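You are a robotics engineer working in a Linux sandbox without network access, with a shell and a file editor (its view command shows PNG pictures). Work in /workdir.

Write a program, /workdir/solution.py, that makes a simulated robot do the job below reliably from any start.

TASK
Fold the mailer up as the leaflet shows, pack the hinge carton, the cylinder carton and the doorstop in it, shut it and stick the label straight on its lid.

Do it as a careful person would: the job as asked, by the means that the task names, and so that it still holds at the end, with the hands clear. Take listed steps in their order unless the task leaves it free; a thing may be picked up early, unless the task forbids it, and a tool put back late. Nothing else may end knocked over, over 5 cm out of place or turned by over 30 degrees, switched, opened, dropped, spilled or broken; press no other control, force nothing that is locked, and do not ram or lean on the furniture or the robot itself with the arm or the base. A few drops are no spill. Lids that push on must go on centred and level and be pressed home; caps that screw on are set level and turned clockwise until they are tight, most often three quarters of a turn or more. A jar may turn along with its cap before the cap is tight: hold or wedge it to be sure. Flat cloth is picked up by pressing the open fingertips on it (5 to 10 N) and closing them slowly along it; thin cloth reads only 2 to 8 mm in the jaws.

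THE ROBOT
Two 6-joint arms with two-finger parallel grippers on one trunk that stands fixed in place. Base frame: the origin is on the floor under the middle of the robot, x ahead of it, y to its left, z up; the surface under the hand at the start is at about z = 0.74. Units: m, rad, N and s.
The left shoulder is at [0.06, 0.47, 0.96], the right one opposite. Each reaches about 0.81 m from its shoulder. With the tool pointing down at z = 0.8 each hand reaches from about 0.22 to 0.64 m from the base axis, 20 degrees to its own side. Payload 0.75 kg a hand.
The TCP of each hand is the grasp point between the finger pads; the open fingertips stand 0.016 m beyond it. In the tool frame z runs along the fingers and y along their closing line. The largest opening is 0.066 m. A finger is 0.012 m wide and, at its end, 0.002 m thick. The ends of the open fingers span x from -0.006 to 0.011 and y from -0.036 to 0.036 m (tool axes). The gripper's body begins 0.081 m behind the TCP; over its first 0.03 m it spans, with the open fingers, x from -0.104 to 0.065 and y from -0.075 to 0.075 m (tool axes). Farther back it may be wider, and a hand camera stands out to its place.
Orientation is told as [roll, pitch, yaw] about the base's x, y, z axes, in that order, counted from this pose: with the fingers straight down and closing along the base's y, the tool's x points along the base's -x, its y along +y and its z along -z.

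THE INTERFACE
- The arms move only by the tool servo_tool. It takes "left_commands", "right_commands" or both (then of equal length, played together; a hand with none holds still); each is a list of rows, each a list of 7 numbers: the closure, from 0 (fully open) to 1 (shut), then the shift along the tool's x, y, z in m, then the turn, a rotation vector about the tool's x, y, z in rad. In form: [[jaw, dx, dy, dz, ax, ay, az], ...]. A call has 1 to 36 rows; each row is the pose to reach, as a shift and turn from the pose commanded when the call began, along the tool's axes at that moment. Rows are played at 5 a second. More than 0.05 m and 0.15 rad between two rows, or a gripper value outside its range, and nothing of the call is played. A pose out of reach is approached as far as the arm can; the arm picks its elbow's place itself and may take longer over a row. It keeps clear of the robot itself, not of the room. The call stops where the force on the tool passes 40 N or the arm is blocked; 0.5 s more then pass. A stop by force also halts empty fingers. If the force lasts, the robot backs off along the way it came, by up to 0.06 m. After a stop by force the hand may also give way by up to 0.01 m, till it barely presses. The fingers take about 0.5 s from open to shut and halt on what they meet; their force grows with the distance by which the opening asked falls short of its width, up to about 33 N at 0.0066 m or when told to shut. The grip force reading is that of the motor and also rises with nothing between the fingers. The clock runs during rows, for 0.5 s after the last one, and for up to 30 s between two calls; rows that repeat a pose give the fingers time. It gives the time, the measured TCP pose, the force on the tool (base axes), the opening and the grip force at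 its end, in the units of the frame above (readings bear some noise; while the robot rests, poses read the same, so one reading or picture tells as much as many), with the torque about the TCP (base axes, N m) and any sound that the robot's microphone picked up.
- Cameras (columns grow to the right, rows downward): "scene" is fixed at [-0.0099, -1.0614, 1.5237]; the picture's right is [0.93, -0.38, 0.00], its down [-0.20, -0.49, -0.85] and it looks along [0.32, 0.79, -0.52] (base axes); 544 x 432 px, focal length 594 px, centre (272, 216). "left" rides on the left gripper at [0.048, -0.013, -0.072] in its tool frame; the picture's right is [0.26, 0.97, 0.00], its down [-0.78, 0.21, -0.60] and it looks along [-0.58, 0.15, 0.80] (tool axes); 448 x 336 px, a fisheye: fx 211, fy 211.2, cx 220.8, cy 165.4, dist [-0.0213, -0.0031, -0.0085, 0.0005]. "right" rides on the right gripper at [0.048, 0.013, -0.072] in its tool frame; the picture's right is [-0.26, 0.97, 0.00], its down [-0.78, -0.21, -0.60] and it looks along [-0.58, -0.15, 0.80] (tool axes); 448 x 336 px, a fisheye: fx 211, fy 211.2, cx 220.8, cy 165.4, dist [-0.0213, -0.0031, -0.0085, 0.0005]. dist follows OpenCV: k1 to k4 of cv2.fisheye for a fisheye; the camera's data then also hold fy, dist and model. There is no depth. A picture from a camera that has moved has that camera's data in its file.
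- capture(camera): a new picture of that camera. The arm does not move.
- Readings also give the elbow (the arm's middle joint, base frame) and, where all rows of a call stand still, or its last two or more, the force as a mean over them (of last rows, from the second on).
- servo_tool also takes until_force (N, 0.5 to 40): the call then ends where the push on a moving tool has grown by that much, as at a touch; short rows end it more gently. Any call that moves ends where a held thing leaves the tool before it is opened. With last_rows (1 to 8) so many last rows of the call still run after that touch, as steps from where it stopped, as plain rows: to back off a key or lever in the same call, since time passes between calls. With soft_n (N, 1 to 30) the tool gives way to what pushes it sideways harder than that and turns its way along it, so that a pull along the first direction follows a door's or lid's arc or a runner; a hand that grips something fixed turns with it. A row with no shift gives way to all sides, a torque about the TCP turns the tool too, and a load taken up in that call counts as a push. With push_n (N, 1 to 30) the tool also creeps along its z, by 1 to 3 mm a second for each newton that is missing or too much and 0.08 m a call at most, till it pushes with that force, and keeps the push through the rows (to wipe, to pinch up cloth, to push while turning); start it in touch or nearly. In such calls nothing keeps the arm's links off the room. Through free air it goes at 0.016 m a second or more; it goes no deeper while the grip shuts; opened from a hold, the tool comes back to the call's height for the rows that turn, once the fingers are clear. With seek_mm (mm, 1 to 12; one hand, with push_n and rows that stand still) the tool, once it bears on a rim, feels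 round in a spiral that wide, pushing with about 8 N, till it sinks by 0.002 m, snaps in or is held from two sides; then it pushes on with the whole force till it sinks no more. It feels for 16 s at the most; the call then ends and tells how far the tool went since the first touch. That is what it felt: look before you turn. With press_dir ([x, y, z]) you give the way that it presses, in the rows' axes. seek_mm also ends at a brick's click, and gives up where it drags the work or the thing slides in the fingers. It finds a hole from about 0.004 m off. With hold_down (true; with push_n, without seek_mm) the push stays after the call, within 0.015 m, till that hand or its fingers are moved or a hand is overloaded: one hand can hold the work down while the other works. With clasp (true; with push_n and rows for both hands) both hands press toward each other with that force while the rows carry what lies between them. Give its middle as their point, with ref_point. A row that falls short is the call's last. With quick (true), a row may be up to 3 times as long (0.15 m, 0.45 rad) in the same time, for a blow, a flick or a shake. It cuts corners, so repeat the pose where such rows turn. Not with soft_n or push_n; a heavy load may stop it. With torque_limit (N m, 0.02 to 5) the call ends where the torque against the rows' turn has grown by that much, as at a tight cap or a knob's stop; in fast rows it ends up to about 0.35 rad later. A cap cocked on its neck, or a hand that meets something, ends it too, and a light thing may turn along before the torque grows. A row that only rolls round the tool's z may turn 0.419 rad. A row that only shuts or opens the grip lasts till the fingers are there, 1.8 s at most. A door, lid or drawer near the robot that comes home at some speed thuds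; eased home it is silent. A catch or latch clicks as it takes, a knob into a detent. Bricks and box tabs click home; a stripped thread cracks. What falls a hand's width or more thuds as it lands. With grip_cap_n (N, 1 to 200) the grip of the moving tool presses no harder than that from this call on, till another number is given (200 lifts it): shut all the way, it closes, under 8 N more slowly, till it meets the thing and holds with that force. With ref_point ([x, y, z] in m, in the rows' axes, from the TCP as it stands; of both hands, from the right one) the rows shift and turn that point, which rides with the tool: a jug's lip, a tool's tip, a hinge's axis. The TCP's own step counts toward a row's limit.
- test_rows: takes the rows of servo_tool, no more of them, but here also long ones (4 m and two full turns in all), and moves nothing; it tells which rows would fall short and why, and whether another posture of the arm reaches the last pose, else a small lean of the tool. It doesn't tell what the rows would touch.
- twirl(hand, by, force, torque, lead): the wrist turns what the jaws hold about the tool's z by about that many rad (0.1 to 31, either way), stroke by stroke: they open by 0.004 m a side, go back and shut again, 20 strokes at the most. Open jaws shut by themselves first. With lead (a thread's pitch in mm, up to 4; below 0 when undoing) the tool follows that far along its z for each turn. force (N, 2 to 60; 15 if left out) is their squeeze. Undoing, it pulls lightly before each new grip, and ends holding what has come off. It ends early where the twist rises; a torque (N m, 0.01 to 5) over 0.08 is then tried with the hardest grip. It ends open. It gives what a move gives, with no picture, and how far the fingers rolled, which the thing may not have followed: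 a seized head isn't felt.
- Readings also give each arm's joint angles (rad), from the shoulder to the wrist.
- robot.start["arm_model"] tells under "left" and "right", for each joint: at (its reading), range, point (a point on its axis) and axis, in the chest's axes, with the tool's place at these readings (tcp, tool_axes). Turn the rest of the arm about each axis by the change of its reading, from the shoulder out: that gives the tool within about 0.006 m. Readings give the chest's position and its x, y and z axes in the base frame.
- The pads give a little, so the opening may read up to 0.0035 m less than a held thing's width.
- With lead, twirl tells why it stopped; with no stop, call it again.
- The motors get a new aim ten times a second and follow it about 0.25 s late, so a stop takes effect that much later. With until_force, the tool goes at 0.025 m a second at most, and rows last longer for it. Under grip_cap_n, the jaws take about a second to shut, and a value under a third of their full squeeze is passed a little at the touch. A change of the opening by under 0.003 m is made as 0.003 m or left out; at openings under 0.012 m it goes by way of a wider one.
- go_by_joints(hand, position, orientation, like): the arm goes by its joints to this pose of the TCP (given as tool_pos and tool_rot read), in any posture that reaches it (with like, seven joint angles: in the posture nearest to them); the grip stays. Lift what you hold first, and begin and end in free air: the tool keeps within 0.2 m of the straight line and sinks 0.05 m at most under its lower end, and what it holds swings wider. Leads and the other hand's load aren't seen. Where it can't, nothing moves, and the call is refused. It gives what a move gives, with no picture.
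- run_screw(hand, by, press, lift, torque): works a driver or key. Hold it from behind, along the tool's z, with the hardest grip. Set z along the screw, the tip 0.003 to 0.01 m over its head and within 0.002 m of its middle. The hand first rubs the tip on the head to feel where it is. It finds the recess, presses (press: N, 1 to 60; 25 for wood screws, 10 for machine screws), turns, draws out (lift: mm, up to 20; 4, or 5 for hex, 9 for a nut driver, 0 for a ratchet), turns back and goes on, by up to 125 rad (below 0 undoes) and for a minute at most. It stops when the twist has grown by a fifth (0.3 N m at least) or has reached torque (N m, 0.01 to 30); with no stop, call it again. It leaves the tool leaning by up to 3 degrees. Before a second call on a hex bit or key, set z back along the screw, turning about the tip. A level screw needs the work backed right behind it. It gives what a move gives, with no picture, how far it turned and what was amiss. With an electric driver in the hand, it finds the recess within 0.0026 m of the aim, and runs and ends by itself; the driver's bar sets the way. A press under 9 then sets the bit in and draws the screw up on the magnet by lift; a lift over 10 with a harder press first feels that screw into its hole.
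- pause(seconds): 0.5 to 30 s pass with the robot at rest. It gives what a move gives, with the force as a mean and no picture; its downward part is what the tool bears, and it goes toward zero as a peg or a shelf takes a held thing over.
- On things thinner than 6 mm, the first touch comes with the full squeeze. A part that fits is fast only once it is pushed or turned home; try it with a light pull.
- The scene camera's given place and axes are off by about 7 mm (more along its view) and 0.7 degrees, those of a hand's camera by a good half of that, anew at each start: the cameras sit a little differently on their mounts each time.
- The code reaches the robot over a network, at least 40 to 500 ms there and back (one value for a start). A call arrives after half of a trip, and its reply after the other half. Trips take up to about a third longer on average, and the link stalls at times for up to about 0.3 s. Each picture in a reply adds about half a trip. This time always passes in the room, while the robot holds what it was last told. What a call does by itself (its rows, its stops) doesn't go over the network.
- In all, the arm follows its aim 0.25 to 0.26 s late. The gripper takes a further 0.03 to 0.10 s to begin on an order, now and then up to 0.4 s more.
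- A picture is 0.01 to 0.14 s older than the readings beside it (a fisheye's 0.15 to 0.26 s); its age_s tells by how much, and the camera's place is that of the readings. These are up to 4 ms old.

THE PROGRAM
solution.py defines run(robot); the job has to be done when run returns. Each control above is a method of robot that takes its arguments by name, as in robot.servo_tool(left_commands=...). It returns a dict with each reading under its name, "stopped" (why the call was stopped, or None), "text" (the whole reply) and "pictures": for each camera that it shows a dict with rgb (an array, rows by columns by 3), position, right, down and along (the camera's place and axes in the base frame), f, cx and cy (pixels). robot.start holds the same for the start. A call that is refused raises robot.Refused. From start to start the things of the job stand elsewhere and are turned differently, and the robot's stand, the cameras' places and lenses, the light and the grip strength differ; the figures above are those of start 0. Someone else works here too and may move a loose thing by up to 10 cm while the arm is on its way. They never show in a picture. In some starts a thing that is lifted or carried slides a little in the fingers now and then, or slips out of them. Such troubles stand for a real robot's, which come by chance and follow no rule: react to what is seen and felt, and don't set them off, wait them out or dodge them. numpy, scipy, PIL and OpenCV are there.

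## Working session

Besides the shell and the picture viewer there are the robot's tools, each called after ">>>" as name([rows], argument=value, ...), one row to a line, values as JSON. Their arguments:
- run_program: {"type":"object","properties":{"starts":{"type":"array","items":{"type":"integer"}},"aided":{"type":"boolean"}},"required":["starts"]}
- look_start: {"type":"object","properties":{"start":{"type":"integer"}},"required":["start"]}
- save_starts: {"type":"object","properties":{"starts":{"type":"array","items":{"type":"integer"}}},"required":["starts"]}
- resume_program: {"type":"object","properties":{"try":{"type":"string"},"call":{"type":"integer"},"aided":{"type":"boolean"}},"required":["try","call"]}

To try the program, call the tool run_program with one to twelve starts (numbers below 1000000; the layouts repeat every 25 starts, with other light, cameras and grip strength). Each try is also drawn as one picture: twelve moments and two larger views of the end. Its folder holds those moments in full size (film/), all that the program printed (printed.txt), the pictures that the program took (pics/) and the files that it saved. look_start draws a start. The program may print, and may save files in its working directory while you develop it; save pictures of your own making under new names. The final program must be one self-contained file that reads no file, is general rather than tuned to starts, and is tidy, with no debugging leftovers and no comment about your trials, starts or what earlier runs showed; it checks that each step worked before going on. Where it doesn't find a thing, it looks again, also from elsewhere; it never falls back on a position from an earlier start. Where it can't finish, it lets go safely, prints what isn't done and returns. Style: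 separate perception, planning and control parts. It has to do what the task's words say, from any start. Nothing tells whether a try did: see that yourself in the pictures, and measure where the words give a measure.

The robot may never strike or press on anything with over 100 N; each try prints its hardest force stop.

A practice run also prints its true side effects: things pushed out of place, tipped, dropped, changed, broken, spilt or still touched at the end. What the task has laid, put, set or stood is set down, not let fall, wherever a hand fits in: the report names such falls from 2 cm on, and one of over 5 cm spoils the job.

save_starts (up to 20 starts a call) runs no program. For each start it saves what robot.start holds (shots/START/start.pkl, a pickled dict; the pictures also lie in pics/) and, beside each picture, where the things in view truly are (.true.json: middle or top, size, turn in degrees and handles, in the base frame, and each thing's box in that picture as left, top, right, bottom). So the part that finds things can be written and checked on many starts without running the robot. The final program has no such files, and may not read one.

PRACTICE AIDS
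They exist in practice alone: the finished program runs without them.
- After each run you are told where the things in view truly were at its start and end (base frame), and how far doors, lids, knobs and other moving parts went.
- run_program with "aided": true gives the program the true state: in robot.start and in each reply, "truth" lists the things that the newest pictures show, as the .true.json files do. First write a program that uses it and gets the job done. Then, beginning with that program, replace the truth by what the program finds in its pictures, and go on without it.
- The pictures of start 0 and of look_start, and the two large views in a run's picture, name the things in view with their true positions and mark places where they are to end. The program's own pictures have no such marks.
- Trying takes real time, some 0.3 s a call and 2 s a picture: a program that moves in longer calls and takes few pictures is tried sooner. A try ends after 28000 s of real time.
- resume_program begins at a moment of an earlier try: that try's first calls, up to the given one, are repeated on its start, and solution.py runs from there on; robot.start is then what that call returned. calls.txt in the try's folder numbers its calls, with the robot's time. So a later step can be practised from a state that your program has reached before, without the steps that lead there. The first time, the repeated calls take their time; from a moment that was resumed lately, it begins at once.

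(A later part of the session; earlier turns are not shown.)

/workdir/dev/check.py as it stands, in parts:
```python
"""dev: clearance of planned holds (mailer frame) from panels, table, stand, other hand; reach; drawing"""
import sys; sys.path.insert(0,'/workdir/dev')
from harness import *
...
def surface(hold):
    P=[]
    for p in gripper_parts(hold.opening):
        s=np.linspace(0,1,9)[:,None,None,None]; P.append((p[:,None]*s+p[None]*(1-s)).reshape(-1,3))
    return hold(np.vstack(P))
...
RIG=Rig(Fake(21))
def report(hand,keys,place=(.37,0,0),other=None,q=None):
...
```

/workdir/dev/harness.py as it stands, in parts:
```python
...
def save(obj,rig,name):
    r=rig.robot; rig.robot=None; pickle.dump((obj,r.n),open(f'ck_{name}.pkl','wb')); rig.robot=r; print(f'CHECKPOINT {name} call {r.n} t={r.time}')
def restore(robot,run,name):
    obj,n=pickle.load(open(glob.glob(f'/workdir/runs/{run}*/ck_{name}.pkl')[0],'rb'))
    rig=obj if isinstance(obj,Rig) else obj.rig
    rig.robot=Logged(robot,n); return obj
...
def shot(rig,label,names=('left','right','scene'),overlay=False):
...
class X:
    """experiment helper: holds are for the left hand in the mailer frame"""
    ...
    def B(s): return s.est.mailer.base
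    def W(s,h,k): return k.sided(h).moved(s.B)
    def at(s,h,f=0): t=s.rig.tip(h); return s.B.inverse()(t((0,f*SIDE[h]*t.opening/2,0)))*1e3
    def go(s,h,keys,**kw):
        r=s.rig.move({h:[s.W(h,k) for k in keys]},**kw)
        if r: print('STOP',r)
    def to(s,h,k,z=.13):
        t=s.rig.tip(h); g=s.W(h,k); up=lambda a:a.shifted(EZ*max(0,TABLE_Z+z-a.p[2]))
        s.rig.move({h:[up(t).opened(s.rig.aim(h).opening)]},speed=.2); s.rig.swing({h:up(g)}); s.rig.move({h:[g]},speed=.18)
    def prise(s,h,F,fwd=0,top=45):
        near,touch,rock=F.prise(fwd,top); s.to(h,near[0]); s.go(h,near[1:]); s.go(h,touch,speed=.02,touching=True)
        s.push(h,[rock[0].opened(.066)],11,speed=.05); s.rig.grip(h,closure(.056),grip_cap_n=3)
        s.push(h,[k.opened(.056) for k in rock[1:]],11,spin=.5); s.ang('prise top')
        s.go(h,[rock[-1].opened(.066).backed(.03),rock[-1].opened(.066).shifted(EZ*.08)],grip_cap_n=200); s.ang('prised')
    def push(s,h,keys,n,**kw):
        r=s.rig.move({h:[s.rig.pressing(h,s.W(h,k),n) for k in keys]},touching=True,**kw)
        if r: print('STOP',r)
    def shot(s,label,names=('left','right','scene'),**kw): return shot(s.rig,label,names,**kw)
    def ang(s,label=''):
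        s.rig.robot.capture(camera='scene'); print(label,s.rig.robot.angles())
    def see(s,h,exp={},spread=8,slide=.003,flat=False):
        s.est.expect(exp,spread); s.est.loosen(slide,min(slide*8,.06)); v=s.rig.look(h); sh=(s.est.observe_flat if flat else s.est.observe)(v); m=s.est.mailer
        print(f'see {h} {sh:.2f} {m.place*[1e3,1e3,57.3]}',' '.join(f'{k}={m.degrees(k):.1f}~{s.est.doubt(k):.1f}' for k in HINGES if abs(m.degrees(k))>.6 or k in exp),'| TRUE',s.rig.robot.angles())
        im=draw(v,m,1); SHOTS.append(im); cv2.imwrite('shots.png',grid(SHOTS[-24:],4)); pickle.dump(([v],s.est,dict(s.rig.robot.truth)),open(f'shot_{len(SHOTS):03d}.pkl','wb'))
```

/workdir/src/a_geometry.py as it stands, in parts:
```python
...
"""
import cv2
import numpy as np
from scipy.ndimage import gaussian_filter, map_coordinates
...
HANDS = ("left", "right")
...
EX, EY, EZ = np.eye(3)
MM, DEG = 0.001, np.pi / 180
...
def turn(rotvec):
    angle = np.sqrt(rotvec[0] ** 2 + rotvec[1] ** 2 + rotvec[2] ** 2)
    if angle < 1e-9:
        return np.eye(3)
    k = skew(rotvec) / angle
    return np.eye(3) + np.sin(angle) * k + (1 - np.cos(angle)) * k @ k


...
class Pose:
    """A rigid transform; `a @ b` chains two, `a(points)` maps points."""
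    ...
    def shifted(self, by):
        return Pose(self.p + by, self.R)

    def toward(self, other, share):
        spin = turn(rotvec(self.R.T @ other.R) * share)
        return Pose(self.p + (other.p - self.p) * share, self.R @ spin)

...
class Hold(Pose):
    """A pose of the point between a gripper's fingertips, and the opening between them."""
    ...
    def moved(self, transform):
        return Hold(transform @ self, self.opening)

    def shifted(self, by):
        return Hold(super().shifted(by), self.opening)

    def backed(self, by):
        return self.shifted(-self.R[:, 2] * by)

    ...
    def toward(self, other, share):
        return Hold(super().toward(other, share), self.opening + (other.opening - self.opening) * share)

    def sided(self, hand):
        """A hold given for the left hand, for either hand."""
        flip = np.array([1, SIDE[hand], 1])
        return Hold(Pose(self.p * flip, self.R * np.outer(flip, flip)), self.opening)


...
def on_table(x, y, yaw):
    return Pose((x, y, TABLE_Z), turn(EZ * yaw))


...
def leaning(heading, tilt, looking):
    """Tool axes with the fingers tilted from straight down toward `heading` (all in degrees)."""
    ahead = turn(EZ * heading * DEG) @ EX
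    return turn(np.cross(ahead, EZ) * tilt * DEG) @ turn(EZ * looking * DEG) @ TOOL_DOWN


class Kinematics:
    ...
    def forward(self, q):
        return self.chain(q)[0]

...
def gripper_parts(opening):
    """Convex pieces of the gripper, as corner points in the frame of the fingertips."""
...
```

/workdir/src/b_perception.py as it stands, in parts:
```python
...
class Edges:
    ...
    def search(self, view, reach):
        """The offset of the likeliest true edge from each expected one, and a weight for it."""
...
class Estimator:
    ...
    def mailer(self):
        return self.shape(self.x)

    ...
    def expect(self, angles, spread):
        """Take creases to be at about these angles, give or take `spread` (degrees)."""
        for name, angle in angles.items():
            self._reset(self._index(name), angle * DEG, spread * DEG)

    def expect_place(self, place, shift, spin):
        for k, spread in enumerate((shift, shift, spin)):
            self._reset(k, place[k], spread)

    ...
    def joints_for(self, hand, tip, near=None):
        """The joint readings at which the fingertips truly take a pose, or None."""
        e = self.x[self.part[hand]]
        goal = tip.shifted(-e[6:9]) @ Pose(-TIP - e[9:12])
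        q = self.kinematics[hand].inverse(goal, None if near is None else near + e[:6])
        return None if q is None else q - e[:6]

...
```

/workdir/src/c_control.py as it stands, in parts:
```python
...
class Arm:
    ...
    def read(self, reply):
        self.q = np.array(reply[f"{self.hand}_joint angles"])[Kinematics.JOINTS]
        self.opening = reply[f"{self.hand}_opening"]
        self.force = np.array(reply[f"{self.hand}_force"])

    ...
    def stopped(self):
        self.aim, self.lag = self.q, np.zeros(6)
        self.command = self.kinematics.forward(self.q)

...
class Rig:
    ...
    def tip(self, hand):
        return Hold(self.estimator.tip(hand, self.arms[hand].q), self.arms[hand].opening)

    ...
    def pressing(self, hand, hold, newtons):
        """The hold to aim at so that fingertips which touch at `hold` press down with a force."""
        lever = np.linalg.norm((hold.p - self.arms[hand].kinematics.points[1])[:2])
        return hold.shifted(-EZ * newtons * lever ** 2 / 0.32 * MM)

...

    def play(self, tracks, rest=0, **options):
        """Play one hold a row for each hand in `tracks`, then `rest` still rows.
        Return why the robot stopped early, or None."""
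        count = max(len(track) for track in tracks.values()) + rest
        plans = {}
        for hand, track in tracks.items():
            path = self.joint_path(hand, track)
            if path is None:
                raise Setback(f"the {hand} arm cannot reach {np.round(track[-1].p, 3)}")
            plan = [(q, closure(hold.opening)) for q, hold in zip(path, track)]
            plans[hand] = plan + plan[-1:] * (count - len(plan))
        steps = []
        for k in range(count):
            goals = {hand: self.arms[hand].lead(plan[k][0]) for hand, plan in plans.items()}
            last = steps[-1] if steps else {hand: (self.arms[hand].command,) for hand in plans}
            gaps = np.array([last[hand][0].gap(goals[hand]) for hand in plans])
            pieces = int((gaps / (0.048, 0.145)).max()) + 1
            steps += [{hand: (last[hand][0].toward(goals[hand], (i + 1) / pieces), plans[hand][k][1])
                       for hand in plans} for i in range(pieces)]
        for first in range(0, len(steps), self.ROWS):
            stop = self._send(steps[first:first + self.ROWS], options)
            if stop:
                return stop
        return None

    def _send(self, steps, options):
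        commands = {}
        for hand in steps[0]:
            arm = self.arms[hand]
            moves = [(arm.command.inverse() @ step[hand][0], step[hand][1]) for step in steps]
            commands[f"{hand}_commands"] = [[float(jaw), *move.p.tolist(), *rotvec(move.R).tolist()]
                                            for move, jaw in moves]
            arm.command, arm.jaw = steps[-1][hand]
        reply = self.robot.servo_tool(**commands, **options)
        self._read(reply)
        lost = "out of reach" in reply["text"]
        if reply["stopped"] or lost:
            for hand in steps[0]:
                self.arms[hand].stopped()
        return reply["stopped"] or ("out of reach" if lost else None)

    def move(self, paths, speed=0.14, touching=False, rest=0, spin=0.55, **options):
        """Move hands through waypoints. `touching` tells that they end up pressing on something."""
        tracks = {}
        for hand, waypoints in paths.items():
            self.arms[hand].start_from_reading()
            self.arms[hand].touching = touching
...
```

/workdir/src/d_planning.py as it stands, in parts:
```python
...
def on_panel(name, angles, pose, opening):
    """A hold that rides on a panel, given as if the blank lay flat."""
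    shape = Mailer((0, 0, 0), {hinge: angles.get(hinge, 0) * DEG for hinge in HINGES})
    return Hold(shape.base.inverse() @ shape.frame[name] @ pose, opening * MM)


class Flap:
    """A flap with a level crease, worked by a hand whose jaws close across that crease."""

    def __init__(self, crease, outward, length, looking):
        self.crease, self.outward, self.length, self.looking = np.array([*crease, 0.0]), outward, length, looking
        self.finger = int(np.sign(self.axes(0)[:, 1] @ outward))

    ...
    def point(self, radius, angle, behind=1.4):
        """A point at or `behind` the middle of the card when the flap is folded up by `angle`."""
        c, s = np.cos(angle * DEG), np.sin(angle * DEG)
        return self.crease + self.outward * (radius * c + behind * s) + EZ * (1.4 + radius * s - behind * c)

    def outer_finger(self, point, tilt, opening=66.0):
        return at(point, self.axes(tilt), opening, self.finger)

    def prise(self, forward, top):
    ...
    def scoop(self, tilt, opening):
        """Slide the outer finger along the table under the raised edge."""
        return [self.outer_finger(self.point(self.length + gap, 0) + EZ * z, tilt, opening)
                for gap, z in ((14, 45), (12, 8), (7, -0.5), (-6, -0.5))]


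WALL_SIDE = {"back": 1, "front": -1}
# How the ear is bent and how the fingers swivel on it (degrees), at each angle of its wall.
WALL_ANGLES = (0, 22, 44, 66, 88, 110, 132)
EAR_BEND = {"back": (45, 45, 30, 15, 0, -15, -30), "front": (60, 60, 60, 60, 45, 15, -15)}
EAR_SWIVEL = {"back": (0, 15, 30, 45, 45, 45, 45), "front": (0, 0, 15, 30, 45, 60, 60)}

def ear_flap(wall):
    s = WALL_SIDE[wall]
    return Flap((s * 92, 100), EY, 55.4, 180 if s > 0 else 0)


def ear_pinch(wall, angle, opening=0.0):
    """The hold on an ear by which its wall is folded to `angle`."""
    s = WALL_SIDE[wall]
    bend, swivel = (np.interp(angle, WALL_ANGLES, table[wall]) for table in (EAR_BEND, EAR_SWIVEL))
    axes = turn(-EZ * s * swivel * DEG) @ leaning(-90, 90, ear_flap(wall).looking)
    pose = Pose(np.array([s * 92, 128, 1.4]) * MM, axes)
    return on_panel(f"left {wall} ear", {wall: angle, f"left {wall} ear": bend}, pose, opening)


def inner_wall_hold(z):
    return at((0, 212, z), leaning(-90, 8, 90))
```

View /workdir/runs/028_start21/shots.png

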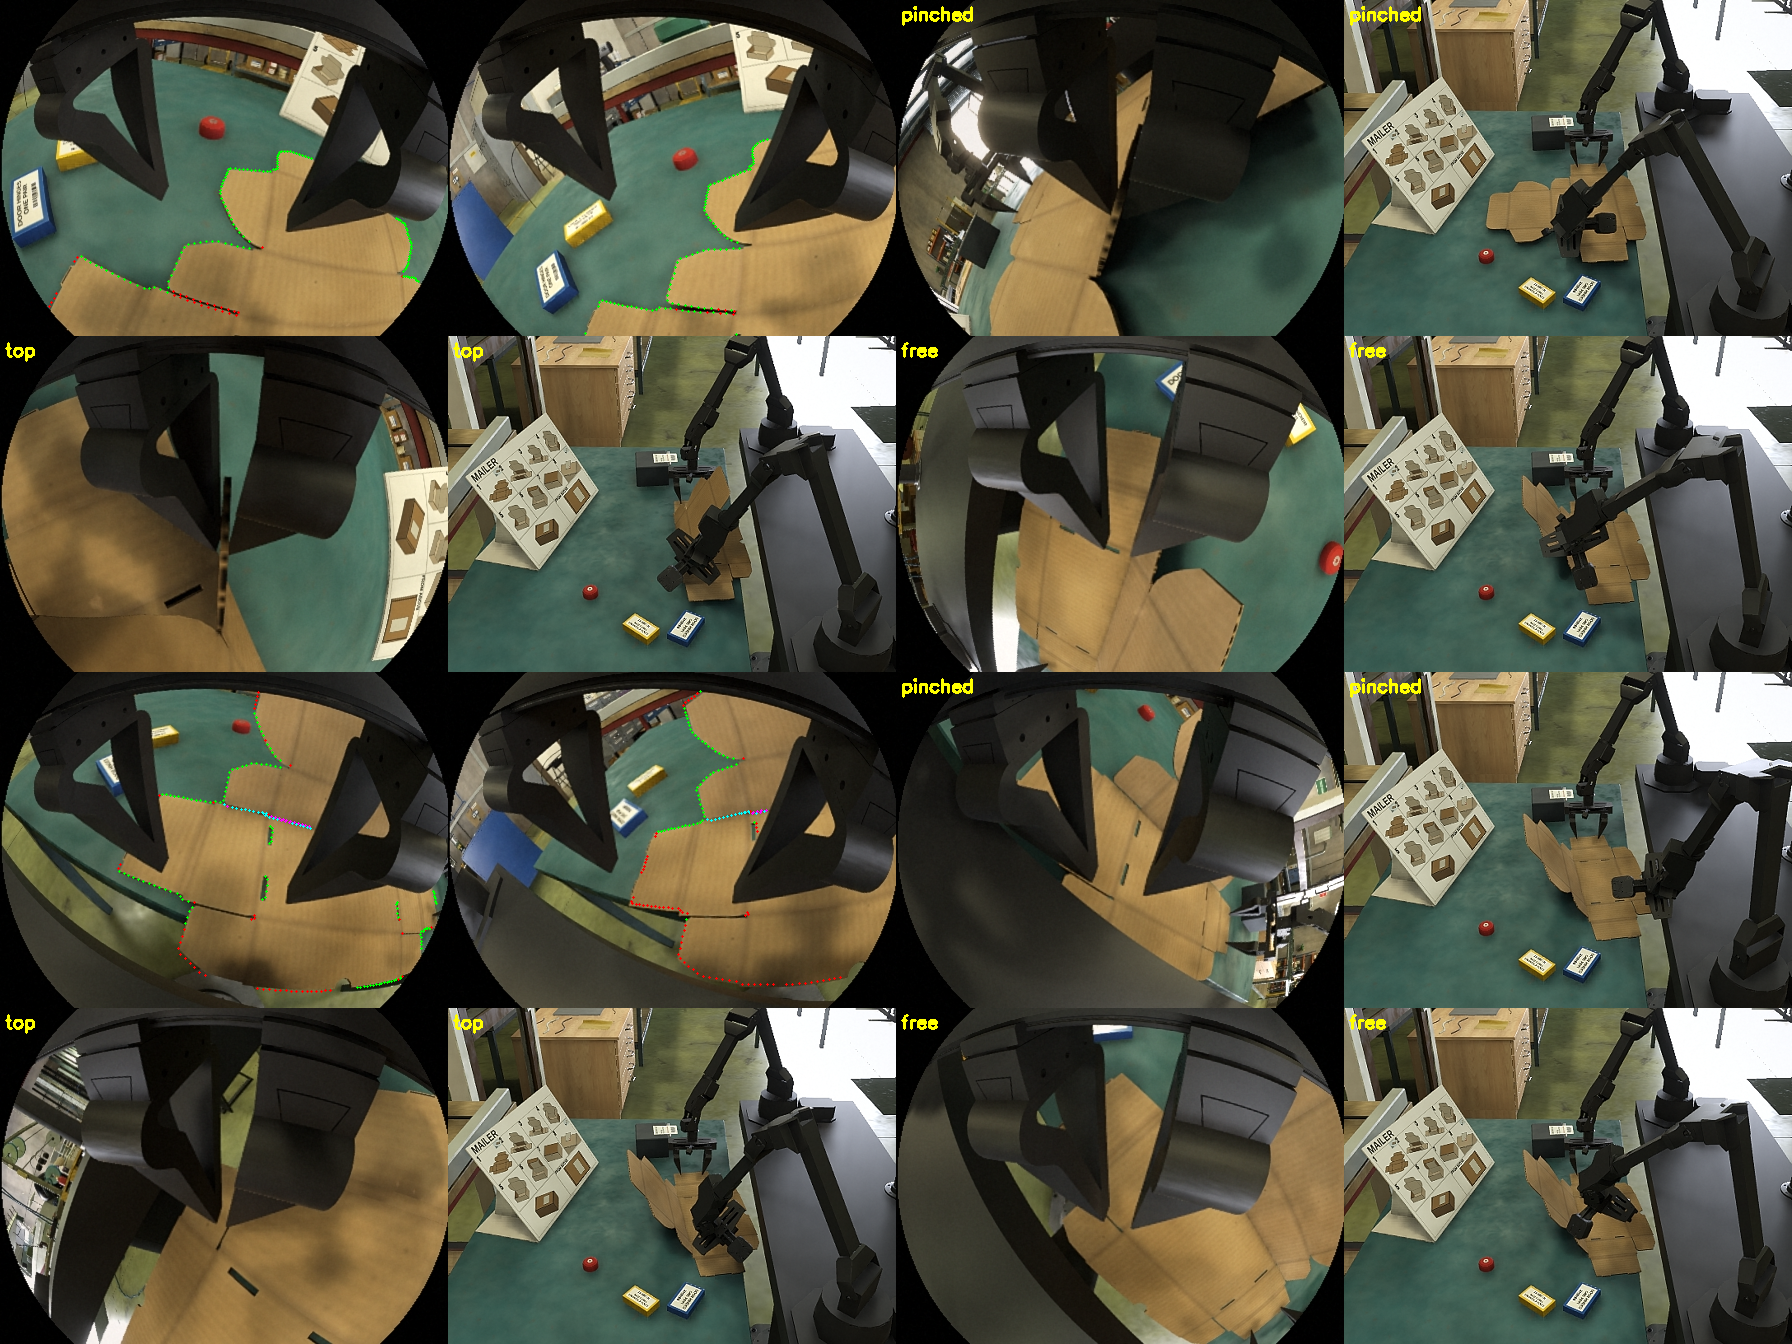

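```bash
cd /workdir; python - <<'E'
s=open('src/c_control.py').read()
s=s.replace('''        if reply["stopped"] or lost:
            for hand in steps[0]:
                self.arms[hand].stopped()
''','''        if reply["stopped"] or lost:
            for hand in steps[0]:
                self.arms[hand].stopped()
        if reply["stopped"] and resume:
            for arm in self.arms.values():
                if arm.hand not in steps[0]:        # a stop slackens the idle hand too
                    wanted, arm.command = arm.command, arm.kinematics.forward(arm.q)
                    self._send([{arm.hand: (arm.command.toward(wanted, share), arm.jaw)}
                                for share in (0.5, 1)], {}, False)
''').replace('def _send(self, steps, options):','def _send(self, steps, options, resume=True):')
open('src/c_control.py','w').write(s)
s=open('src/d_planning.py').read()
s=s.replace('110, 132)','110, 132, 146)').replace('-15, -30)','-15, -30, -38)').replace('15, -15)}','15, -15, -30)}').replace('45, 45, 45, 45)','45, 45, 45, 45, 45)').replace('45, 60, 60)}','45, 60, 60, 60)}')
open('src/d_planning.py','w').write(s)
E
grep -n EAR_ src/d_planning.py | head -3; python - <<'E'
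import sys; sys.path.insert(0,'/workdir/dev')
from check import *
for wall in('back','front'):
    n=f'left {wall} ear'; bk={} if wall=='back' else {'back':65,'lid':-8}
    report('left',[(ear_pinch(wall,w,3),{**bk,wall:w,n:np.interp(w,WALL_ANGLES,EAR_BEND[wall])}) for w in (110,132,146)],(.35,0,0))
E
cat > solution.py <<'E'
import sys; sys.path.insert(0,'/workdir/dev')
from harness import *
L,R='left','right'
def drag(rig,x,goal,N,tilt=0,op=66):
    k=lambda z:at((0,125,z),leaning(-90,tilt,-20 if not tilt else 0),op)
    rig.move({h:[x.W(h,k(70))] for h in HANDS}); x.see(L,slide=.01,flat=True)
    rig.move({h:[x.W(h,k(10))] for h in HANDS}); rig.move({h:[rig.pressing(h,x.W(h,k(4)),N)] for h in HANDS},speed=.03,touching=True)
    a=[rig.tip(h).p for h in HANDS]; B=x.B; G=on_table(*goal); print('F',[rig.arms[h].force[2] for h in HANDS])
    rig.move({h:[rig.pressing(h,k(4).sided(h).moved(B.toward(G,s)),N) for s in (.25,.5,.75,1)] for h in HANDS},speed=.05,touching=True)
    b=[rig.tip(h).p for h in HANDS]; ang=lambda p:np.arctan2(*(p[0]-p[1])[1::-1])
    place=x.est.mailer.place+np.r_[(np.mean(b,0)-np.mean(a,0))[:2],ang(b)-ang(a)]; print('goal',np.array(goal)*[1e3,1e3,57.3],'hands',place*[1e3,1e3,57.3],[rig.arms[h].force[2] for h in HANDS])
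    x.est.expect_place(place,.01,.08)
    rig.move({h:[x.W(h,k(70))] for h in HANDS}); x.see(L,slide=.01,flat=True)
def wall(rig,x,w,h=L):
    F=ear_flap(w); n=f'{h} {w} ear'
    P=Flap(F.crease[:2],EY,55.4,0)
    fw=15 if w=='back' else 0; x.to(h,P.prise(fw,35)[0][0]); x.see(h,slide=.004)
    x.prise(h,P,fw,35); x.see(h,{n:6},slide=.003)
    s=F.scoop(45,30); x.to(h,s[0]); x.go(h,s[1:2]); x.go(h,s[2:],speed=.03,touching=True)
    e=EAR_BEND[w][0]
    x.go(h,[F.outer_finger(F.point(r,a),45,30) for r,a in ((49,15),(48,28),(42,38))]+[F.outer_finger(F.point(28,e-1),e,30)],speed=.04)
    x.go(h,[ear_pinch(w,0,4)],speed=.04,rest=2); x.ang('pinched')
    for K in(range(11,111,11),(121,132),(139,146)):
        x.go(h,[ear_pinch(w,k,4) for k in K],speed=.05,spin=.4,touching=True); print(ear_pinch(w,K[-1]).p*1e3,x.at(h),rig.arms[h].force); x.ang(f'{K[-1]}')
    x.shot('top',(h,'scene'))
    x.go(h,[ear_pinch(w,k,10) for k in (132,110,88,77)],speed=.05,spin=.4); k=ear_pinch(w,77,14)
    x.go(h,[k,k.backed(.045),k.backed(.045).shifted(EZ*.06)],speed=.08); x.shot('free',(h,'scene'))
def run(robot):
    rig=restore(robot,'007','cal'); x=X(rig)
    drag(rig,x,(.35,.04,-15*DEG),10); drag(rig,x,(.35,0,0),5); drag(rig,x,(.35,0,0),14)
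    x.go(L,[at((40,230,130),leaning(0,0,0))])
    x.go(R,[inner_wall_hold(70)]); x.see(R,slide=.004); x.go(R,[inner_wall_hold(12)]); x.push(R,[inner_wall_hold(7.4)],16,speed=.03)
    save(rig,rig,'held')
    wall(rig,x,'back'); save(rig,rig,'back')
    x.est.expect({'back':65,'lid':-8},8)
    wall(rig,x,'front'); save(rig,rig,'front')
E
```

```text
61:EAR_BEND = {"back": (45, 45, 30, 15, 0, -15, -30, -38), "front": (60, 60, 60, 60, 45, 15, -15, -30)}
62:EAR_SWIVEL = {"back": (0, 15, 30, 45, 45, 45, 45, 45), "front": (0, 0, 15, 30, 45, 60, 60, 60)}
73:    bend, swivel = (np.interp(angle, WALL_ANGLES, table[wall]) for table in (EAR_BEND, EAR_SWIVEL))
[ 57.9 127.   32.5]    o 3 z 28/ 28 st 143 q3 1.95 q4 1.4 q5 0.60 q6 0.4  Lback ear:f-+0 Lback ear:f++0 Lwing:eye-2
[ 51.5 124.2  33.4]    o 3 z 30/ 42 st 129 q3 2.04 q4 1.6 q5 0.39 q6 -0.1  Lback ear:f++0 Lback ear:f-+0 Lwing:eye+1
[ 45.9 122.1  32.7]    o 3 z 30/ 45 st 119 q3 2.11 q4 2.2 q5 0.26 q6 -0.8  Lback ear:f-+0 Lback ear:f++0 Lwing:eye+3
[-44.3 127.   27.6]    o 3 z 24/ 33 st  97 q3 1.85 q4 0.9 q5 0.97 q6 1.4  Lfront ear:f-+0 Lfront ear:f++0
[-46.5 127.   28.9]    o 3 z 26/ 32 st 104 q3 1.81 q4 0.9 q5 1.06 q6 2.0  Lfront ear:f-+0 Lfront ear:f++0
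[-44.  124.2  30.1]    o 3 z 27/ 31 st 106 q3 1.69 q4 0.8 q5 1.20 q6 2.4  Lfront ear:f-+0 Lfront ear:f++0
```

>>> resume_program(try="007_start21", call=16, aided=true)

```text
start 21: the program ran to its end; ended at 155 s after 102 calls; force stops 1, the hardest at 44 N; side effects: order box right inner is still touched; picture: runs/029_start21/film.png
truly, at the start (base frame, m): mailer middle [0.353, -0.014, 0.741], turned -85.0 degrees; hinge carton middle [0.369, 0.321, 0.749], turned 62.0 degrees; mailer inside top [0.357, -0.014, 0.743], turned -85.0 degrees; cylinder carton middle [0.471, 0.327, 0.75], turned -37.0 degrees; doorstop middle [0.607, 0.208, 0.75], turned -28.0 degrees; label middle [0.446, -0.392, 0.815], turned -84.0 degrees; mailer right outer wall middle [0.365, -0.149, 0.741], turned to 0.0 degrees (shut 90.0, open 0.0); mailer right front ear middle [0.272, -0.149, 0.741], turned to -0.0 degrees (shut 90.0, open 0.0); mailer right wall top middle [0.368, -0.184, 0.741], turned to 0.0 degrees (shut 90.0, open 0.0); mailer front wall middle [0.26, -0.023, 0.741], turned to 0.0 degrees (shut 90.0, open 0.0); mailer right back ear middle [0.455, -0.133, 0.741], turned to 0.0 degrees (shut 90.0, open 0.0); mailer right inner wall middle [0.371, -0.218, 0.741], turned to 0.0 degrees (shut 90.0, open 0.0); mailer back wall middle [0.445, -0.006, 0.741], turned to -0.0 degrees (shut 90.0, open 0.0); mailer left outer wall middle [0.341, 0.12, 0.741], turned to 0.0 degrees (shut 90.0, open 0.0); mailer left front ear middle [0.25, 0.104, 0.741], turned to -0.0 degrees (shut 90.0, open 0.0); mailer right lid wing middle [0.547, -0.113, 0.741], turned to 0.0 degrees (shut 90.0, open 0.0)
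truly, at the end (base frame, m): mailer middle [0.359, 0.007, 0.743], turned -92.0 degrees; hinge carton middle [0.369, 0.321, 0.749], turned 62.0 degrees; mailer inside top [0.363, 0.007, 0.744], turned -92.0 degrees; cylinder carton middle [0.471, 0.327, 0.75], turned -37.0 degrees; doorstop middle [0.607, 0.208, 0.75], turned -28.0 degrees; label middle [0.446, -0.392, 0.815], turned -84.0 degrees; mailer right inner wall middle [0.353, -0.197, 0.741], turned to -0.0 degrees (shut 90.0, open 0.0); mailer right wall top middle [0.354, -0.163, 0.742], turned to 0.0 degrees (shut 90.0, open 0.0); mailer right outer wall middle [0.355, -0.128, 0.742], turned to 0.7 degrees (shut 90.0, open 0.0); mailer left front ear middle [0.283, 0.131, 0.773], turned to 33.2 degrees (shut 90.0, open 0.0); mailer right front ear middle [0.268, -0.118, 0.757], turned to -0.3 degrees (shut 90.0, open 0.0); mailer right back ear middle [0.434, -0.123, 0.766], turned to -0.8 degrees (shut 90.0, open 0.0); mailer left outer wall middle [0.363, 0.142, 0.743], turned to -3.0 degrees (shut 90.0, open 0.0); mailer left wall top middle [0.364, 0.176, 0.742], turned to 1.6 degrees (shut 90.0, open 0.0); mailer left inner wall middle [0.365, 0.211, 0.742], turned to 1.3 degrees (shut 90.0, open 0.0); mailer left back ear middle [0.441, 0.132, 0.769], turned to -2.7 degrees (shut 90.0, open 0.0)
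truly, parts that move: mailer right outer wall turns from 90 (shut) to 0 (open) degrees: 0 at the start, -0.1 to 2.3 on the way, 0.7 at the end; mailer right front ear turns from 90 (shut) to 0 (open) degrees: -0 at the start, -0.3 to 1.8 on the way, -0.3 at the end; mailer right wall top turns from 90 (shut) to 0 (open) degrees: 0 at the start, -0.1 to 2.9 on the way, 0 at the end; mailer front wall turns from 90 (shut) to 0 (open) degrees: 0 at the start, -0.8 to 39.1 on the way, 39.1 at the end; mailer right back ear turns from 90 (shut) to 0 (open) degrees: 0 at the start, -1.8 to 0 on the way, -0.8 at the end; mailer right inner wall turns from 90 (shut) to 0 (open) degrees: 0 at the start, 0 to 1.3 on the way, -0 at the end; mailer back wall turns from 90 (shut) to 0 (open) degrees: -0 at the start, -0 to 134.6 on the way, 69.7 at the end; mailer left outer wall turns from 90 (shut) to 0 (open) degrees: 0 at the start, -7.4 to 0 on the way, -3 at the end
 t0 Rback ear=-1 Rfront ear=1 back~=62
prise top mailer [0.352, 0.003, 0.742] -1.0 t0 Lfront ear=33 Rback ear=-1 Rfront ear=1 back~=62
prised mailer [0.352, 0.003, 0.742] -1.0 t0 Lfront ear=11 Rback ear=-1 Rfront ear=1 back~=62
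see left 0.65 [355.1   8.2  -0.9] back=67.6~2.8 lid=-9.2~5.9 left front ear=11.6~4.8 left back ear=9.6~2.1 | TRUE mailer [0.352, 0.003, 0.742] -1.0 t0 Lfront ear=11 Rback ear=-1 Rfront ear=1 back~=62
  [99] stopped in row 5 (left hand): the force on the tool passed its limit at 44 N (the readings are from after the stop); the commanded pose is now the measured one
STOP stopped in row 5 (left hand): the force on the tool passed its limit at 44 N (the readings are from after the stop); the commanded pose is now the measured one
pinched mailer [0.352, 0.003, 0.752] -1.0 t4 Lfront ear=46 Rinner=1 Rtop=1 Router=2 Rback ear=-1 front=-1 Rfront ear=2 Lback ear=-3 back~=66
  [104] stopped in row 3 (left hand): the held thing left the tool; the commanded pose is now the measured one
STOP stopped in row 3 (left hand): the held thing left the tool; the commanded pose is now the measured one
[-44.3 127.   27.6] [-85.8 109.4  38.5] [-0.3 -0.6  0.3]
110 mailer [0.355, 0.003, 0.753] -2.0 t5 Lfront ear=48 Rinner=1 Rtop=1 Router=2 Rback ear=-1 front=3 Rfront ear=1 Lback ear=-3 back~=68
  [107] stopped in row 13 (left hand): the arm was blocked; the commanded pose is now the measured one
STOP stopped in row 13 (left hand): the arm was blocked; the commanded pose is now the measured one
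[-46.5 127.   28.9] [-79.6 106.5  39.6] [ 3.8 -5.6 -1.8]
132 mailer [0.35, 0.007, 0.748] 0.0 t3 Lfront ear=59 Rtop=1 Router=2 front=25 Rback ear=-1 Rfront ear=1 Lback ear=-3 back~=64
  [110] stopped in row 7 (left hand): the arm was blocked; the commanded pose is now the measured one
STOP stopped in row 7 (left hand): the arm was blocked; the commanded pose is now the measured one
[-44.  124.2  30.1] [-77.9 104.2  49.6] [ 2.6 -3.2  0.6]
146 mailer [0.343, 0.008, 0.755] 3.0 t5 Lfront ear=59 Rtop=3 Router=2 front=39 Rfront ear=1 Rback ear=-1 Lback ear=-3 back~=65
top | mailer [0.342, 0.008, 0.755] 3.0 t5 Lfront ear=59 Rtop=3 Router=2 front=39 Rfront ear=1 Rback ear=-1 back~=39 | l:[-77.9 104.2  49.6] Fz1 o9.1 r:[   3.4 -215.1    5.5] Fz3 o65.9
free | mailer [0.359, 0.007, 0.743] -2.0 t1 Router=1 Lfront ear=33 Rback ear=-1 Louter=-3 Ltop=2 Linner=1 Lback ear=-3 back~=58 | l:[-22.4 140.9 132.4] Fz-4 o13.7 r:[   2.8 -216.4    5.1] Fz4 o65.9
CHECKPOINT front call 118 t=154.4
```

```bash
cd /workdir; head -24 runs/029_start21/printed.txt | cut -c1-200
```

```text
see left 0.85 [356.4 -10.    4.9]  | TRUE mailer [0.353, -0.014, 0.741] 5.0 t0 
F [np.float64(15.0), np.float64(12.4)]
goal [350.  40. -15.] hands [354.5  37.3 -13.9] [np.float64(-0.8), np.float64(8.1)]
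see left 0.84 [355.1  34.9  -9.8]  | TRUE mailer [0.351, 0.029, 0.742] -10.0 t0 
see left 0.82 [354.5  33.4  -9.6]  | TRUE mailer [0.351, 0.029, 0.742] -10.0 t0 
F [np.float64(8.4), np.float64(8.4)]
goal [350.   0.   0.] hands [351.6   1.9  -0.2] [np.float64(5.9), np.float64(-1.0)]
see left 0.81 [354.2  12.6  -3.8]  | TRUE mailer [0.35, 0.007, 0.742] -4.0 t0 
see left 0.83 [356.   13.9  -3.8]  | TRUE mailer [0.35, 0.007, 0.742] -4.0 t0 
F [np.float64(17.9), np.float64(19.0)]
goal [350.   0.   0.] hands [355.1   5.4  -1.9] [np.float64(15.9), np.float64(3.3)]
see left 0.72 [355.3   3.8  -1.9]  | TRUE mailer [0.351, -0.002, 0.742] -2.0 t0 
see right 0.79 [357.3   0.8  -2.1]  | TRUE mailer [0.351, -0.002, 0.742] -2.0 t0 
CHECKPOINT held call 42 t=50.8
see left 0.71 [355.6   3.   -1.6]  | TRUE mailer [0.351, -0.001, 0.742] -2.0 t0 
prise top mailer [0.356, -0.001, 0.742] -3.0 t0 Lback ear=31
prised mailer [0.356, -0.001, 0.742] -3.0 t0 Lback ear=10
see left 0.86 [359.5   5.2  -2.6] left back ear=9.2~2.4 | TRUE mailer [0.356, -0.001, 0.742] -3.0 t0 Lback ear=10
pinched mailer [0.354, 0.0, 0.748] -2.0 t3 Lback ear=35 Rtop=1 Router=1 Rfront ear=1 front~=-11
[ 57.9 127.   32.5] [ 55.5 123.9  31.5] [ 7.3 -4.9 -6.7]
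110 mailer [0.352, 0.003, 0.744] -1.0 t2 Lback ear=-9 Router=2 Rback ear=-1 Rfront ear=1 back=98
[ 51.5 124.2  33.4] [ 50.5 122.4  32.9] [ 7.2 -5.  -6.3]
132 mailer [0.352, 0.003, 0.744] -1.0 t2 Lback ear=-23 Router=2 Rback ear=-1 Rfront ear=1 back=120
[ 45.9 122.1  32.7] [ 46.  121.1  33.6] [ 6.4 -5.5 -6.8]
```

```bash
cd /workdir; cat > tmp/c3.py <<'E'
import sys; sys.path.insert(0,'/workdir/dev')
from check import *
K=RIG.arms['left'].kinematics
def fork(wall,w,e,psi,look):
    s=WALL_SIDE[wall]; R=turn(-EZ*s*psi*DEG)@leaning(-90,90,look)
    return on_panel(f'left {wall} ear',{wall:w,f'left {wall} ear':e},Pose(np.array([s*92,128,1.4])*MM,R),4)
B=on_table(.35,0,0)
for w in (0,22,44):
  print('w',w)
  for e in (35,45,60,75):
    out=[]
    for psi in (-30,-15,0,15,30,45):
        h=fork('front',w,e,psi,0); q=RIG.estimator.joints_for('left',B@h); S=B(surface(h)); low=S[S[:,2]<.86]
        z=h(np.vstack(gripper_parts(.004)[4:]))[:,2].min()*1e3
        out.append('   none            ' if q is None else f"{q[3]:4.1f} {q[4]:.2f} z{z:3.0f} s{(low[:,0].min()-.175)*1e3:3.0f}")
    print(e,' | '.join(out))
E
python tmp/c3.py; sed -n '96,102p' runs/029_start21/calls.txt | cut -c1-250
```

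```text
w 0
35  1.3 1.12 z-15 s 70 |  1.7 0.93 z -4 s 45 |  2.2 0.86 z  3 s 23 |  2.7 0.94 z -3 s -3 | -3.0 1.09 z-12 s-59 | -2.5 1.20 z-23 s-104
45  1.2 1.04 z  5 s 70 |  1.5 0.78 z 18 s 45 |  2.0 0.60 z 27 s 23 |  2.8 0.61 z 19 s -3 | -2.8 0.79 z  8 s-38 | -2.4 0.99 z -6 s-104
60  0.9 1.00 z 33 s 70 |  1.0 0.67 z 49 s 45 |  1.3 0.34 z 60 s 23 |  3.0 0.14 z 51 s -3 | -2.3 0.44 z 38 s-23 | -2.0 0.77 z 21 s-75
75  0.6 1.09 z 49 s 70 |  0.5 0.79 z 77 s 45 |  0.3 0.49 z 90 s 23 | -0.4 0.30 z 80 s -3 | -1.3 0.44 z 58 s-23 | -1.5 0.74 z 34 s-55
w 22
35  1.2 1.42 z-31 s 87 |  1.4 1.17 z-15 s 68 |  1.7 0.94 z -0 s 45 |  2.2 0.77 z 12 s 23 |  2.8 0.69 z 22 s -1 | -2.8 0.70 z 20 s-24
45  1.1 1.38 z-19 s 88 |  1.2 1.10 z  5 s 75 |  1.5 0.82 z 21 s 51 |  1.8 0.56 z 35 s 29 |  2.6 0.39 z 45 s  5 | -2.6 0.46 z 37 s-15
60  0.9 1.41 z -6 s 90 |  0.9 1.11 z 27 s 84 |  1.0 0.80 z 53 s 59 |  1.0 0.46 z 67 s 37 |  0.9 0.11 z 72 s 12 |    none            
75  0.7 1.52 z  4 s 92 |  0.7 1.23 z 40 s 91 |  0.6 0.94 z 76 s 79 |  0.4 0.66 z 95 s 42 | -0.0 0.43 z 97 s 19 | -0.8 0.42 z 80 s -5
w 44
35  1.3 1.69 z-67 s 98 |  1.4 1.42 z-44 s 90 |  1.5 1.16 z-16 s 71 |  1.6 0.88 z 14 s 52 |  1.9 0.59 z 33 s 33 |  2.5 0.31 z 47 s  7
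45  1.2 1.69 z-60 s101 |  1.2 1.42 z-33 s101 |  1.2 1.14 z -2 s 88 |  1.3 0.84 z 30 s 66 |  1.5 0.53 z 50 s 46 |  1.6 0.19 z 64 s 22
60  1.0 1.76 z-50 s105 |  1.0 1.49 z-19 s104 |  0.9 1.21 z 15 s103 |  0.9 0.92 z 50 s 86 |  0.8 0.62 z 76 s 57 |  0.4 0.35 z 89 s 36
75  0.9 1.90 z-42 s108 |  0.8 1.65 z -9 s107 |  0.7 1.38 z 28 s106 |  0.6 1.11 z 65 s105 |  0.4 0.84 z 97 s 87 |  0.1 0.62 z110 s 44
96 125.9 s servo_tool
97 127.0 s servo_tool
98 128.0 s servo_tool
99 129.7 s servo_tool
100 130.7 s servo_tool
101 132.8 s servo_tool
102 134.8 s servo_tool
```

```bash
cd /workdir; python - <<'E'
s=open('src/d_planning.py').read()
s=s.replace('''    def outer_finger(self, point, tilt, opening=66.0):
        return at(point, self.axes(tilt), opening, self.finger)
''','''    def outer_finger(self, point, tilt, opening=66.0):
        return at(point, self.axes(tilt, self.forward), opening, self.finger)
''').replace('''length, looking):
        self.crease,''','''length, looking, forward=0):
        self.forward = forward
        self.crease,''').replace('"front": (0, 0, 15, 30, 45, 60, 60, 60)','"front": (-15, -8, 10, 30, 45, 60, 60, 60)').replace('"front": (60, 60, 60, 60, 45','"front": (50, 55, 60, 60, 45')
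s=s.replace('180 if s > 0 else 0)','180 if s > 0 else 0, 0 if s > 0 else -15)')
s+='''

def ear_sweep(wall, wall_angle, last=140):
    """Shut fingers push an ear in from behind."""
    s, ear = WALL_SIDE[wall], f"left {wall} ear"
    axes = leaning(-90 if s > 0 else -115, 42, 0)
    point = Pose(np.array([s * 90, 140, -4]) * MM)
    return [Hold(Pose(on_panel(ear, {wall: wall_angle, ear: angle}, point, 0).p, axes), 0.0)
            for angle in np.linspace(-35, last, 8)]


SIDE_FLAP = Flap((0, 173.3), EY, 59.3, 0, 0)
SIDE_WALL = Flap((0, 103.2), EY, 129.4, 0, 0)


def side_lift():
    """Shut fingers go under the side's raised edge and stand the whole side up."""
    scoop = [SIDE_WALL.outer_finger(SIDE_WALL.point(129.4 + gap, 0) + EZ * z, 48, 0)
             for gap, z in ((16, 45), (14, 8), (9, -0.5), (-5, -0.5))]
    rise = [SIDE_WALL.outer_finger(SIDE_WALL.point(radius, angle, 4), 48, 0)
            for radius, angle in ((122, 10), (120, 22), (114, 35), (98, 48), (75, 62), (56, 76), (50, 88))]
    return scoop, rise


def side_roll():
    """The outer finger keeps the wall up while the inner one rolls the rest of the side over and down."""
    def key(z, tilt, opening, y=105.5):
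        return SIDE_WALL.outer_finger((0, y, z), tilt, opening)

    return [key(50, 48, 56), key(48, 25, 54), key(45, 0, 48), key(32, 0, 40), key(24, 0, 26), key(22, 0, 5)]
'''
open('src/d_planning.py','w').write(s)
s=open('src/c_control.py').read()
s=s.replace('''    def play(self, tracks, rest=0, **options):
        """Play one hold a row for each hand in `tracks`, then `rest` still rows.
''','''    def play(self, tracks, rest=0, carrying=False, **options):
        """Play one hold a row for each hand in `tracks`, then `rest` still rows.
''').replace('''        for first in range(0, len(steps), self.ROWS):
            stop = self._send(steps[first:first + self.ROWS], options)
            if stop:
                return stop
        return None
''','''        while steps:
            stop = self._send(steps[:self.ROWS], options)
            if stop and (carrying or "left the tool" not in stop):
                return stop
            row = re.search(r"row (\\d+)", stop or "")
            steps = steps[int(row.group(1)) if row else self.ROWS:]
        for hand, plan in plans.items():
            self.arms[hand].aim = plan[-1][0]
        return None
''')
open('src/c_control.py','w').write(s)
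s=open('src/a_geometry.py').read()
s=s.replace('import cv2\n','import re\n\nimport cv2\n'); open('src/a_geometry.py','w').write(s)
E
cat > tmp/c2.py <<'E'
import sys; sys.path.insert(0,'/workdir/dev')
from check import *
P=(.35,0,0); oth=inner_wall_hold(2.8).sided('right')
bk={'back':65,'lid':-8}; F=ear_flap('front'); wall='front'; n='left front ear'
report('left',[(k,bk) for k in F.scoop(45,30)[1::2]]+[(ear_pinch(wall,w,3),{**bk,wall:w,n:np.interp(w,WALL_ANGLES,EAR_BEND[wall])}) for w in range(0,67,22)],P,oth)
bk['front']=72
for wall in('back','front'):
    print(wall); report('left',[(k,{**bk,f'left {wall} ear':max(0,e)}) for k,e in zip(ear_sweep(wall,bk[wall]),np.linspace(-35,140,8))],P,oth)
bk.update({f'{h} {w} ear':88 for h in HANDS for w in('back','front')})
s,r=side_lift(); print('side')
A=[0,0,0,0,10,22,35,48,62,76,88]+[88]*6; Bt=[0]*11+[25,40,55,68,80,90]
report('left',[(k,{**bk,'left outer':a,'left top':b,'left inner':b}) for k,a,b in zip(s+r+side_roll(),A,Bt)][1:],P,oth)
n,t,r=SIDE_FLAP.prise(0,35); report('left',[(k,bk) for k in t[-1:]+r[-1:]],P,oth)
E
python tmp/c2.py
```

```text
[-92.  156.8  18.6]    o30 z  6/ 15 st  45 q3 2.25 q4 1.4 q5 0.80 q6 -0.8 oth215
[-92.  138.8  10.1]    o30 z -3/  6 st  45 q3 2.21 q4 1.5 q5 0.79 q6 -0.8 oth202 Lfront ear:f+-2 Linner:f++7 Linner:body+8
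[-92.  118.   22.8]    o 3 z 20/ 28 st  45 q3 2.14 q4 1.3 q5 0.72 q6 -0.6 oth182 Lfront ear:f++0 Lfront ear:f-+0
[-81.2 116.1  34.1]    o 3 z 30/ 33 st  70 q3 1.96 q4 1.1 q5 0.95 q6 -0.1 oth194 Lfront ear:f++0 Lfront ear:f-+0
[-66.6 114.   40. ]    o 3 z 36/ 39 st  94 q3 1.84 q4 0.9 q5 1.02 q6 0.3 oth196 Lfront ear:f-+0 Lfront ear:f++0
[-51.8 114.   39.1]    o 3 z 35/ 39 st 107 q3 1.74 q4 0.8 q5 1.07 q6 0.5 oth187 Lfront ear:f++0 Lfront ear:f-+0
back
[ 98.3 129.7  15.7]    o 0 z 14/ 27 st 213 q3 1.70 q4 1.2 q5 0.71 q6 -0.5 oth211 Lback ear:f--2 Lback ear:f++0 Lwing:body-8
[ 84.7 138.5  22. ]    o 0 z 21/ 34 st 200 q3 1.78 q4 1.2 q5 0.70 q6 -0.5 oth217 Lback ear:f--6 Lback ear:f+-4 Lwing:body+4
[ 68.9 140.   29.4]    o 0 z 28/ 41 st 184 q3 1.85 q4 1.2 q5 0.69 q6 -0.5 oth224 Lback ear:f--5 Lback ear:f+-4
[ 54.  134.1  36.3]    o 0 z 35/ 48 st 169 q3 1.90 q4 1.3 q5 0.67 q6 -0.5 oth225 Lback ear:f--4 Lback ear:f++0
[ 42.8 121.8  41.6]    o 0 z 40/ 53 st 158 q3 1.92 q4 1.3 q5 0.64 q6 -0.5 oth219 Lback ear:f-+1 Lback ear:f++2
[ 37.3 105.4  44.1]    o 0 z 43/ 56 st 152 q3 1.90 q4 1.3 q5 0.62 q6 -0.5 oth208 Lback ear:f-+2 Lback ear:f++3 Lwing:d405+5
[38.6 88.  43.5]       o 0 z 42/ 55 st 154 q3 1.85 q4 1.3 q5 0.61 q6 -0.4 oth196 Lback ear:f-+1 Lback ear:f++2 Lwing:d405-7
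[46.5 72.8 39.8]       o 0 z 39/ 51 st 161 q3 1.78 q4 1.2 q5 0.61 q6 -0.4 oth185 Lback ear:f-+0 Lback ear:f++1 Lwing:d405-18
front
[-96.3 129.7  20. ]    o 0 z 17/ 25 st  41 q3 2.16 q4 1.3 q5 0.74 q6 -0.5 oth204 Lfront ear:f--8 Lfront ear:f+-7
[-82.  138.5  24.7]    o 0 z 22/ 30 st  55 q3 2.14 q4 1.2 q5 0.77 q6 -0.4 oth206 Lfront ear:f--6 Lfront ear:f+-5
[-65.4 140.   30.1]    o 0 z 27/ 35 st  72 q3 2.09 q4 1.2 q5 0.80 q6 -0.4 oth206 Lfront ear:f--5 Lfront ear:f+-4
[-49.8 134.1  35.2]    o 0 z 33/ 40 st  88 q3 2.03 q4 1.1 q5 0.82 q6 -0.3 oth201 Lfront ear:f--5 Lfront ear:f+-2
[-38.  121.8  39. ]    o 0 z 36/ 44 st  99 q3 1.96 q4 1.1 q5 0.84 q6 -0.3 oth195 Lfront ear:f--2 Lfront ear:f++2
[-32.3 105.4  40.9]    o 0 z 38/ 46 st 105 q3 1.90 q4 1.1 q5 0.84 q6 -0.2 oth184 Lfront ear:f-+2 Lfront ear:f++3 Lwing:d405+5
[-33.7  88.   40.4]    o 0 z 38/ 45 st 104 q3 1.85 q4 1.1 q5 0.83 q6 -0.2 oth172 Lfront ear:f-+2 Lfront ear:f++2 Lwing:d405+3
[-41.9  72.8  37.7]    o 0 z 35/ 43 st  95 q3 1.84 q4 1.1 q5 0.81 q6 -0.1 oth161 Lfront ear:f-+1 Lfront ear:f++1 Lwing:d405+6
side
[  0.  246.6   8. ]    o 0 z  7/  8 st 115 q3 2.27 q4 1.5 q5 0.82 q6 -1.2 oth313
[  0.  241.6  -0.5]    o 0 z -2/ -1 st 115 q3 2.26 q4 1.5 q5 0.81 q6 -1.2 oth309 Linner:f++6 Linner:f-+6
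[  0.  227.6  -0.5]    o 0 z -2/ -1 st 115 q3 2.24 q4 1.6 q5 0.80 q6 -1.2 oth298 Linner:f+-1 Linner:f--1
[  0.  224.   18.6]    o 0 z 17/ 18 st 115 q3 2.25 q4 1.5 q5 0.80 q6 -1.1 oth299 Linner:f--2 Linner:f+-2
[  0.  216.   42.6]    o 0 z 41/ 42 st 115 q3 2.26 q4 1.5 q5 0.79 q6 -1.0 oth288 Linner:f--2 Linner:f+-1
[  0.  198.9  63.5]    o 0 z 62/ 63 st 115 q3 2.24 q4 1.4 q5 0.78 q6 -0.9 oth261 Linner:f--4 Linner:f++1
[  0.  171.7  71.6]    o 0 z 70/ 71 st 115 q3 2.20 q4 1.5 q5 0.74 q6 -0.8 oth238 Linner:f--6 Linner:f++2
[  0.  141.9  65.7]    o 0 z 64/ 65 st 115 q3 2.15 q4 1.5 q5 0.70 q6 -0.8 oth221 Ltop:f++5 Ltop:f-+5 Linner:f--0 Linner:f++2
[  0.  120.6  54.8]    o 0 z 53/ 54 st 115 q3 2.10 q4 1.6 q5 0.68 q6 -0.8 oth215 Louter:f-+1 Louter:f++2 Ltop:f-+2 Ltop:f++6 Linner:f-+4
[  0.  108.9  51.2]    o 0 z 50/ 51 st 115 q3 2.07 q4 1.6 q5 0.66 q6 -0.8 oth210 Louter:f-+1 Louter:f++2 Ltop:f-+6
[ 0.  86.8 70.8]       o56 z 49/ 71 st 115 q3 2.02 q4 1.5 q5 0.64 q6 -0.7 oth205 Louter:f+-0 Linner:f--2
[ 0.  81.  59.4]       o54 z 47/103 st 115 q3 1.80 q4 0.6 q5 0.60 q6 0.4 oth160 Louter:f+-0 Ltop:f++6 Linner:f--2
[ 0.  81.5 45. ]       o48 z 45/123 st 150 q3 1.46 q4 0.0 q5 1.02 q6 0.9 oth169 Louter:f+-1 Ltop:f+-1 Linner:f--2 Linner:f++5
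[ 0.  85.5 32. ]       o40 z 32/110 st 115 q3 1.48 q4 0.0 q5 0.98 q6 0.9 oth173 Lfront ear:f++8 Louter:f+-1 Ltop:f+-0 Linner:f--1 Linner:f++5
[ 0.  92.5 24. ]       o26 z 24/102 st 115 q3 1.51 q4 0.0 q5 0.95 q6 0.9 oth180 Lfront ear:f++5 Lback ear:f++6 Louter:f+-1 Ltop:f+-0 Linner:f-+1 Linner:f++6
[  0. 103.  22.]       o 5 z 22/100 st 115 q3 1.56 q4 0.0 q5 0.92 q6 0.9 oth190 Lfront ear:f-+5 Lfront ear:f++5 Lback ear:f-+5 Lback ear:f++5 Louter:f+-1 Louter:f-+2 Ltop:f--2 Ltop:f++0 Linner:f--4 Linner:f++6
[  0.  198.8   3. ]    o66 z -1/ 77 st 115 q3 1.97 q4 0.2 q5 0.59 q6 0.6 oth294 Louter:f-+4 Ltop:f-+4 Linner:f+-1 Linner:f-+8
[  0.  195.5  18.8]    o64 z  2/ 54 st 115 q3 1.49 q4 -0.3 q5 1.32 q6 1.1 oth171 Lfront ear:body-2 Lfront ear:b-+0 Lback ear:body-5 Lback ear:b--1 Louter:f--1 Ltop:f--1 Linner:f-+5 Lwing:d405-1
```

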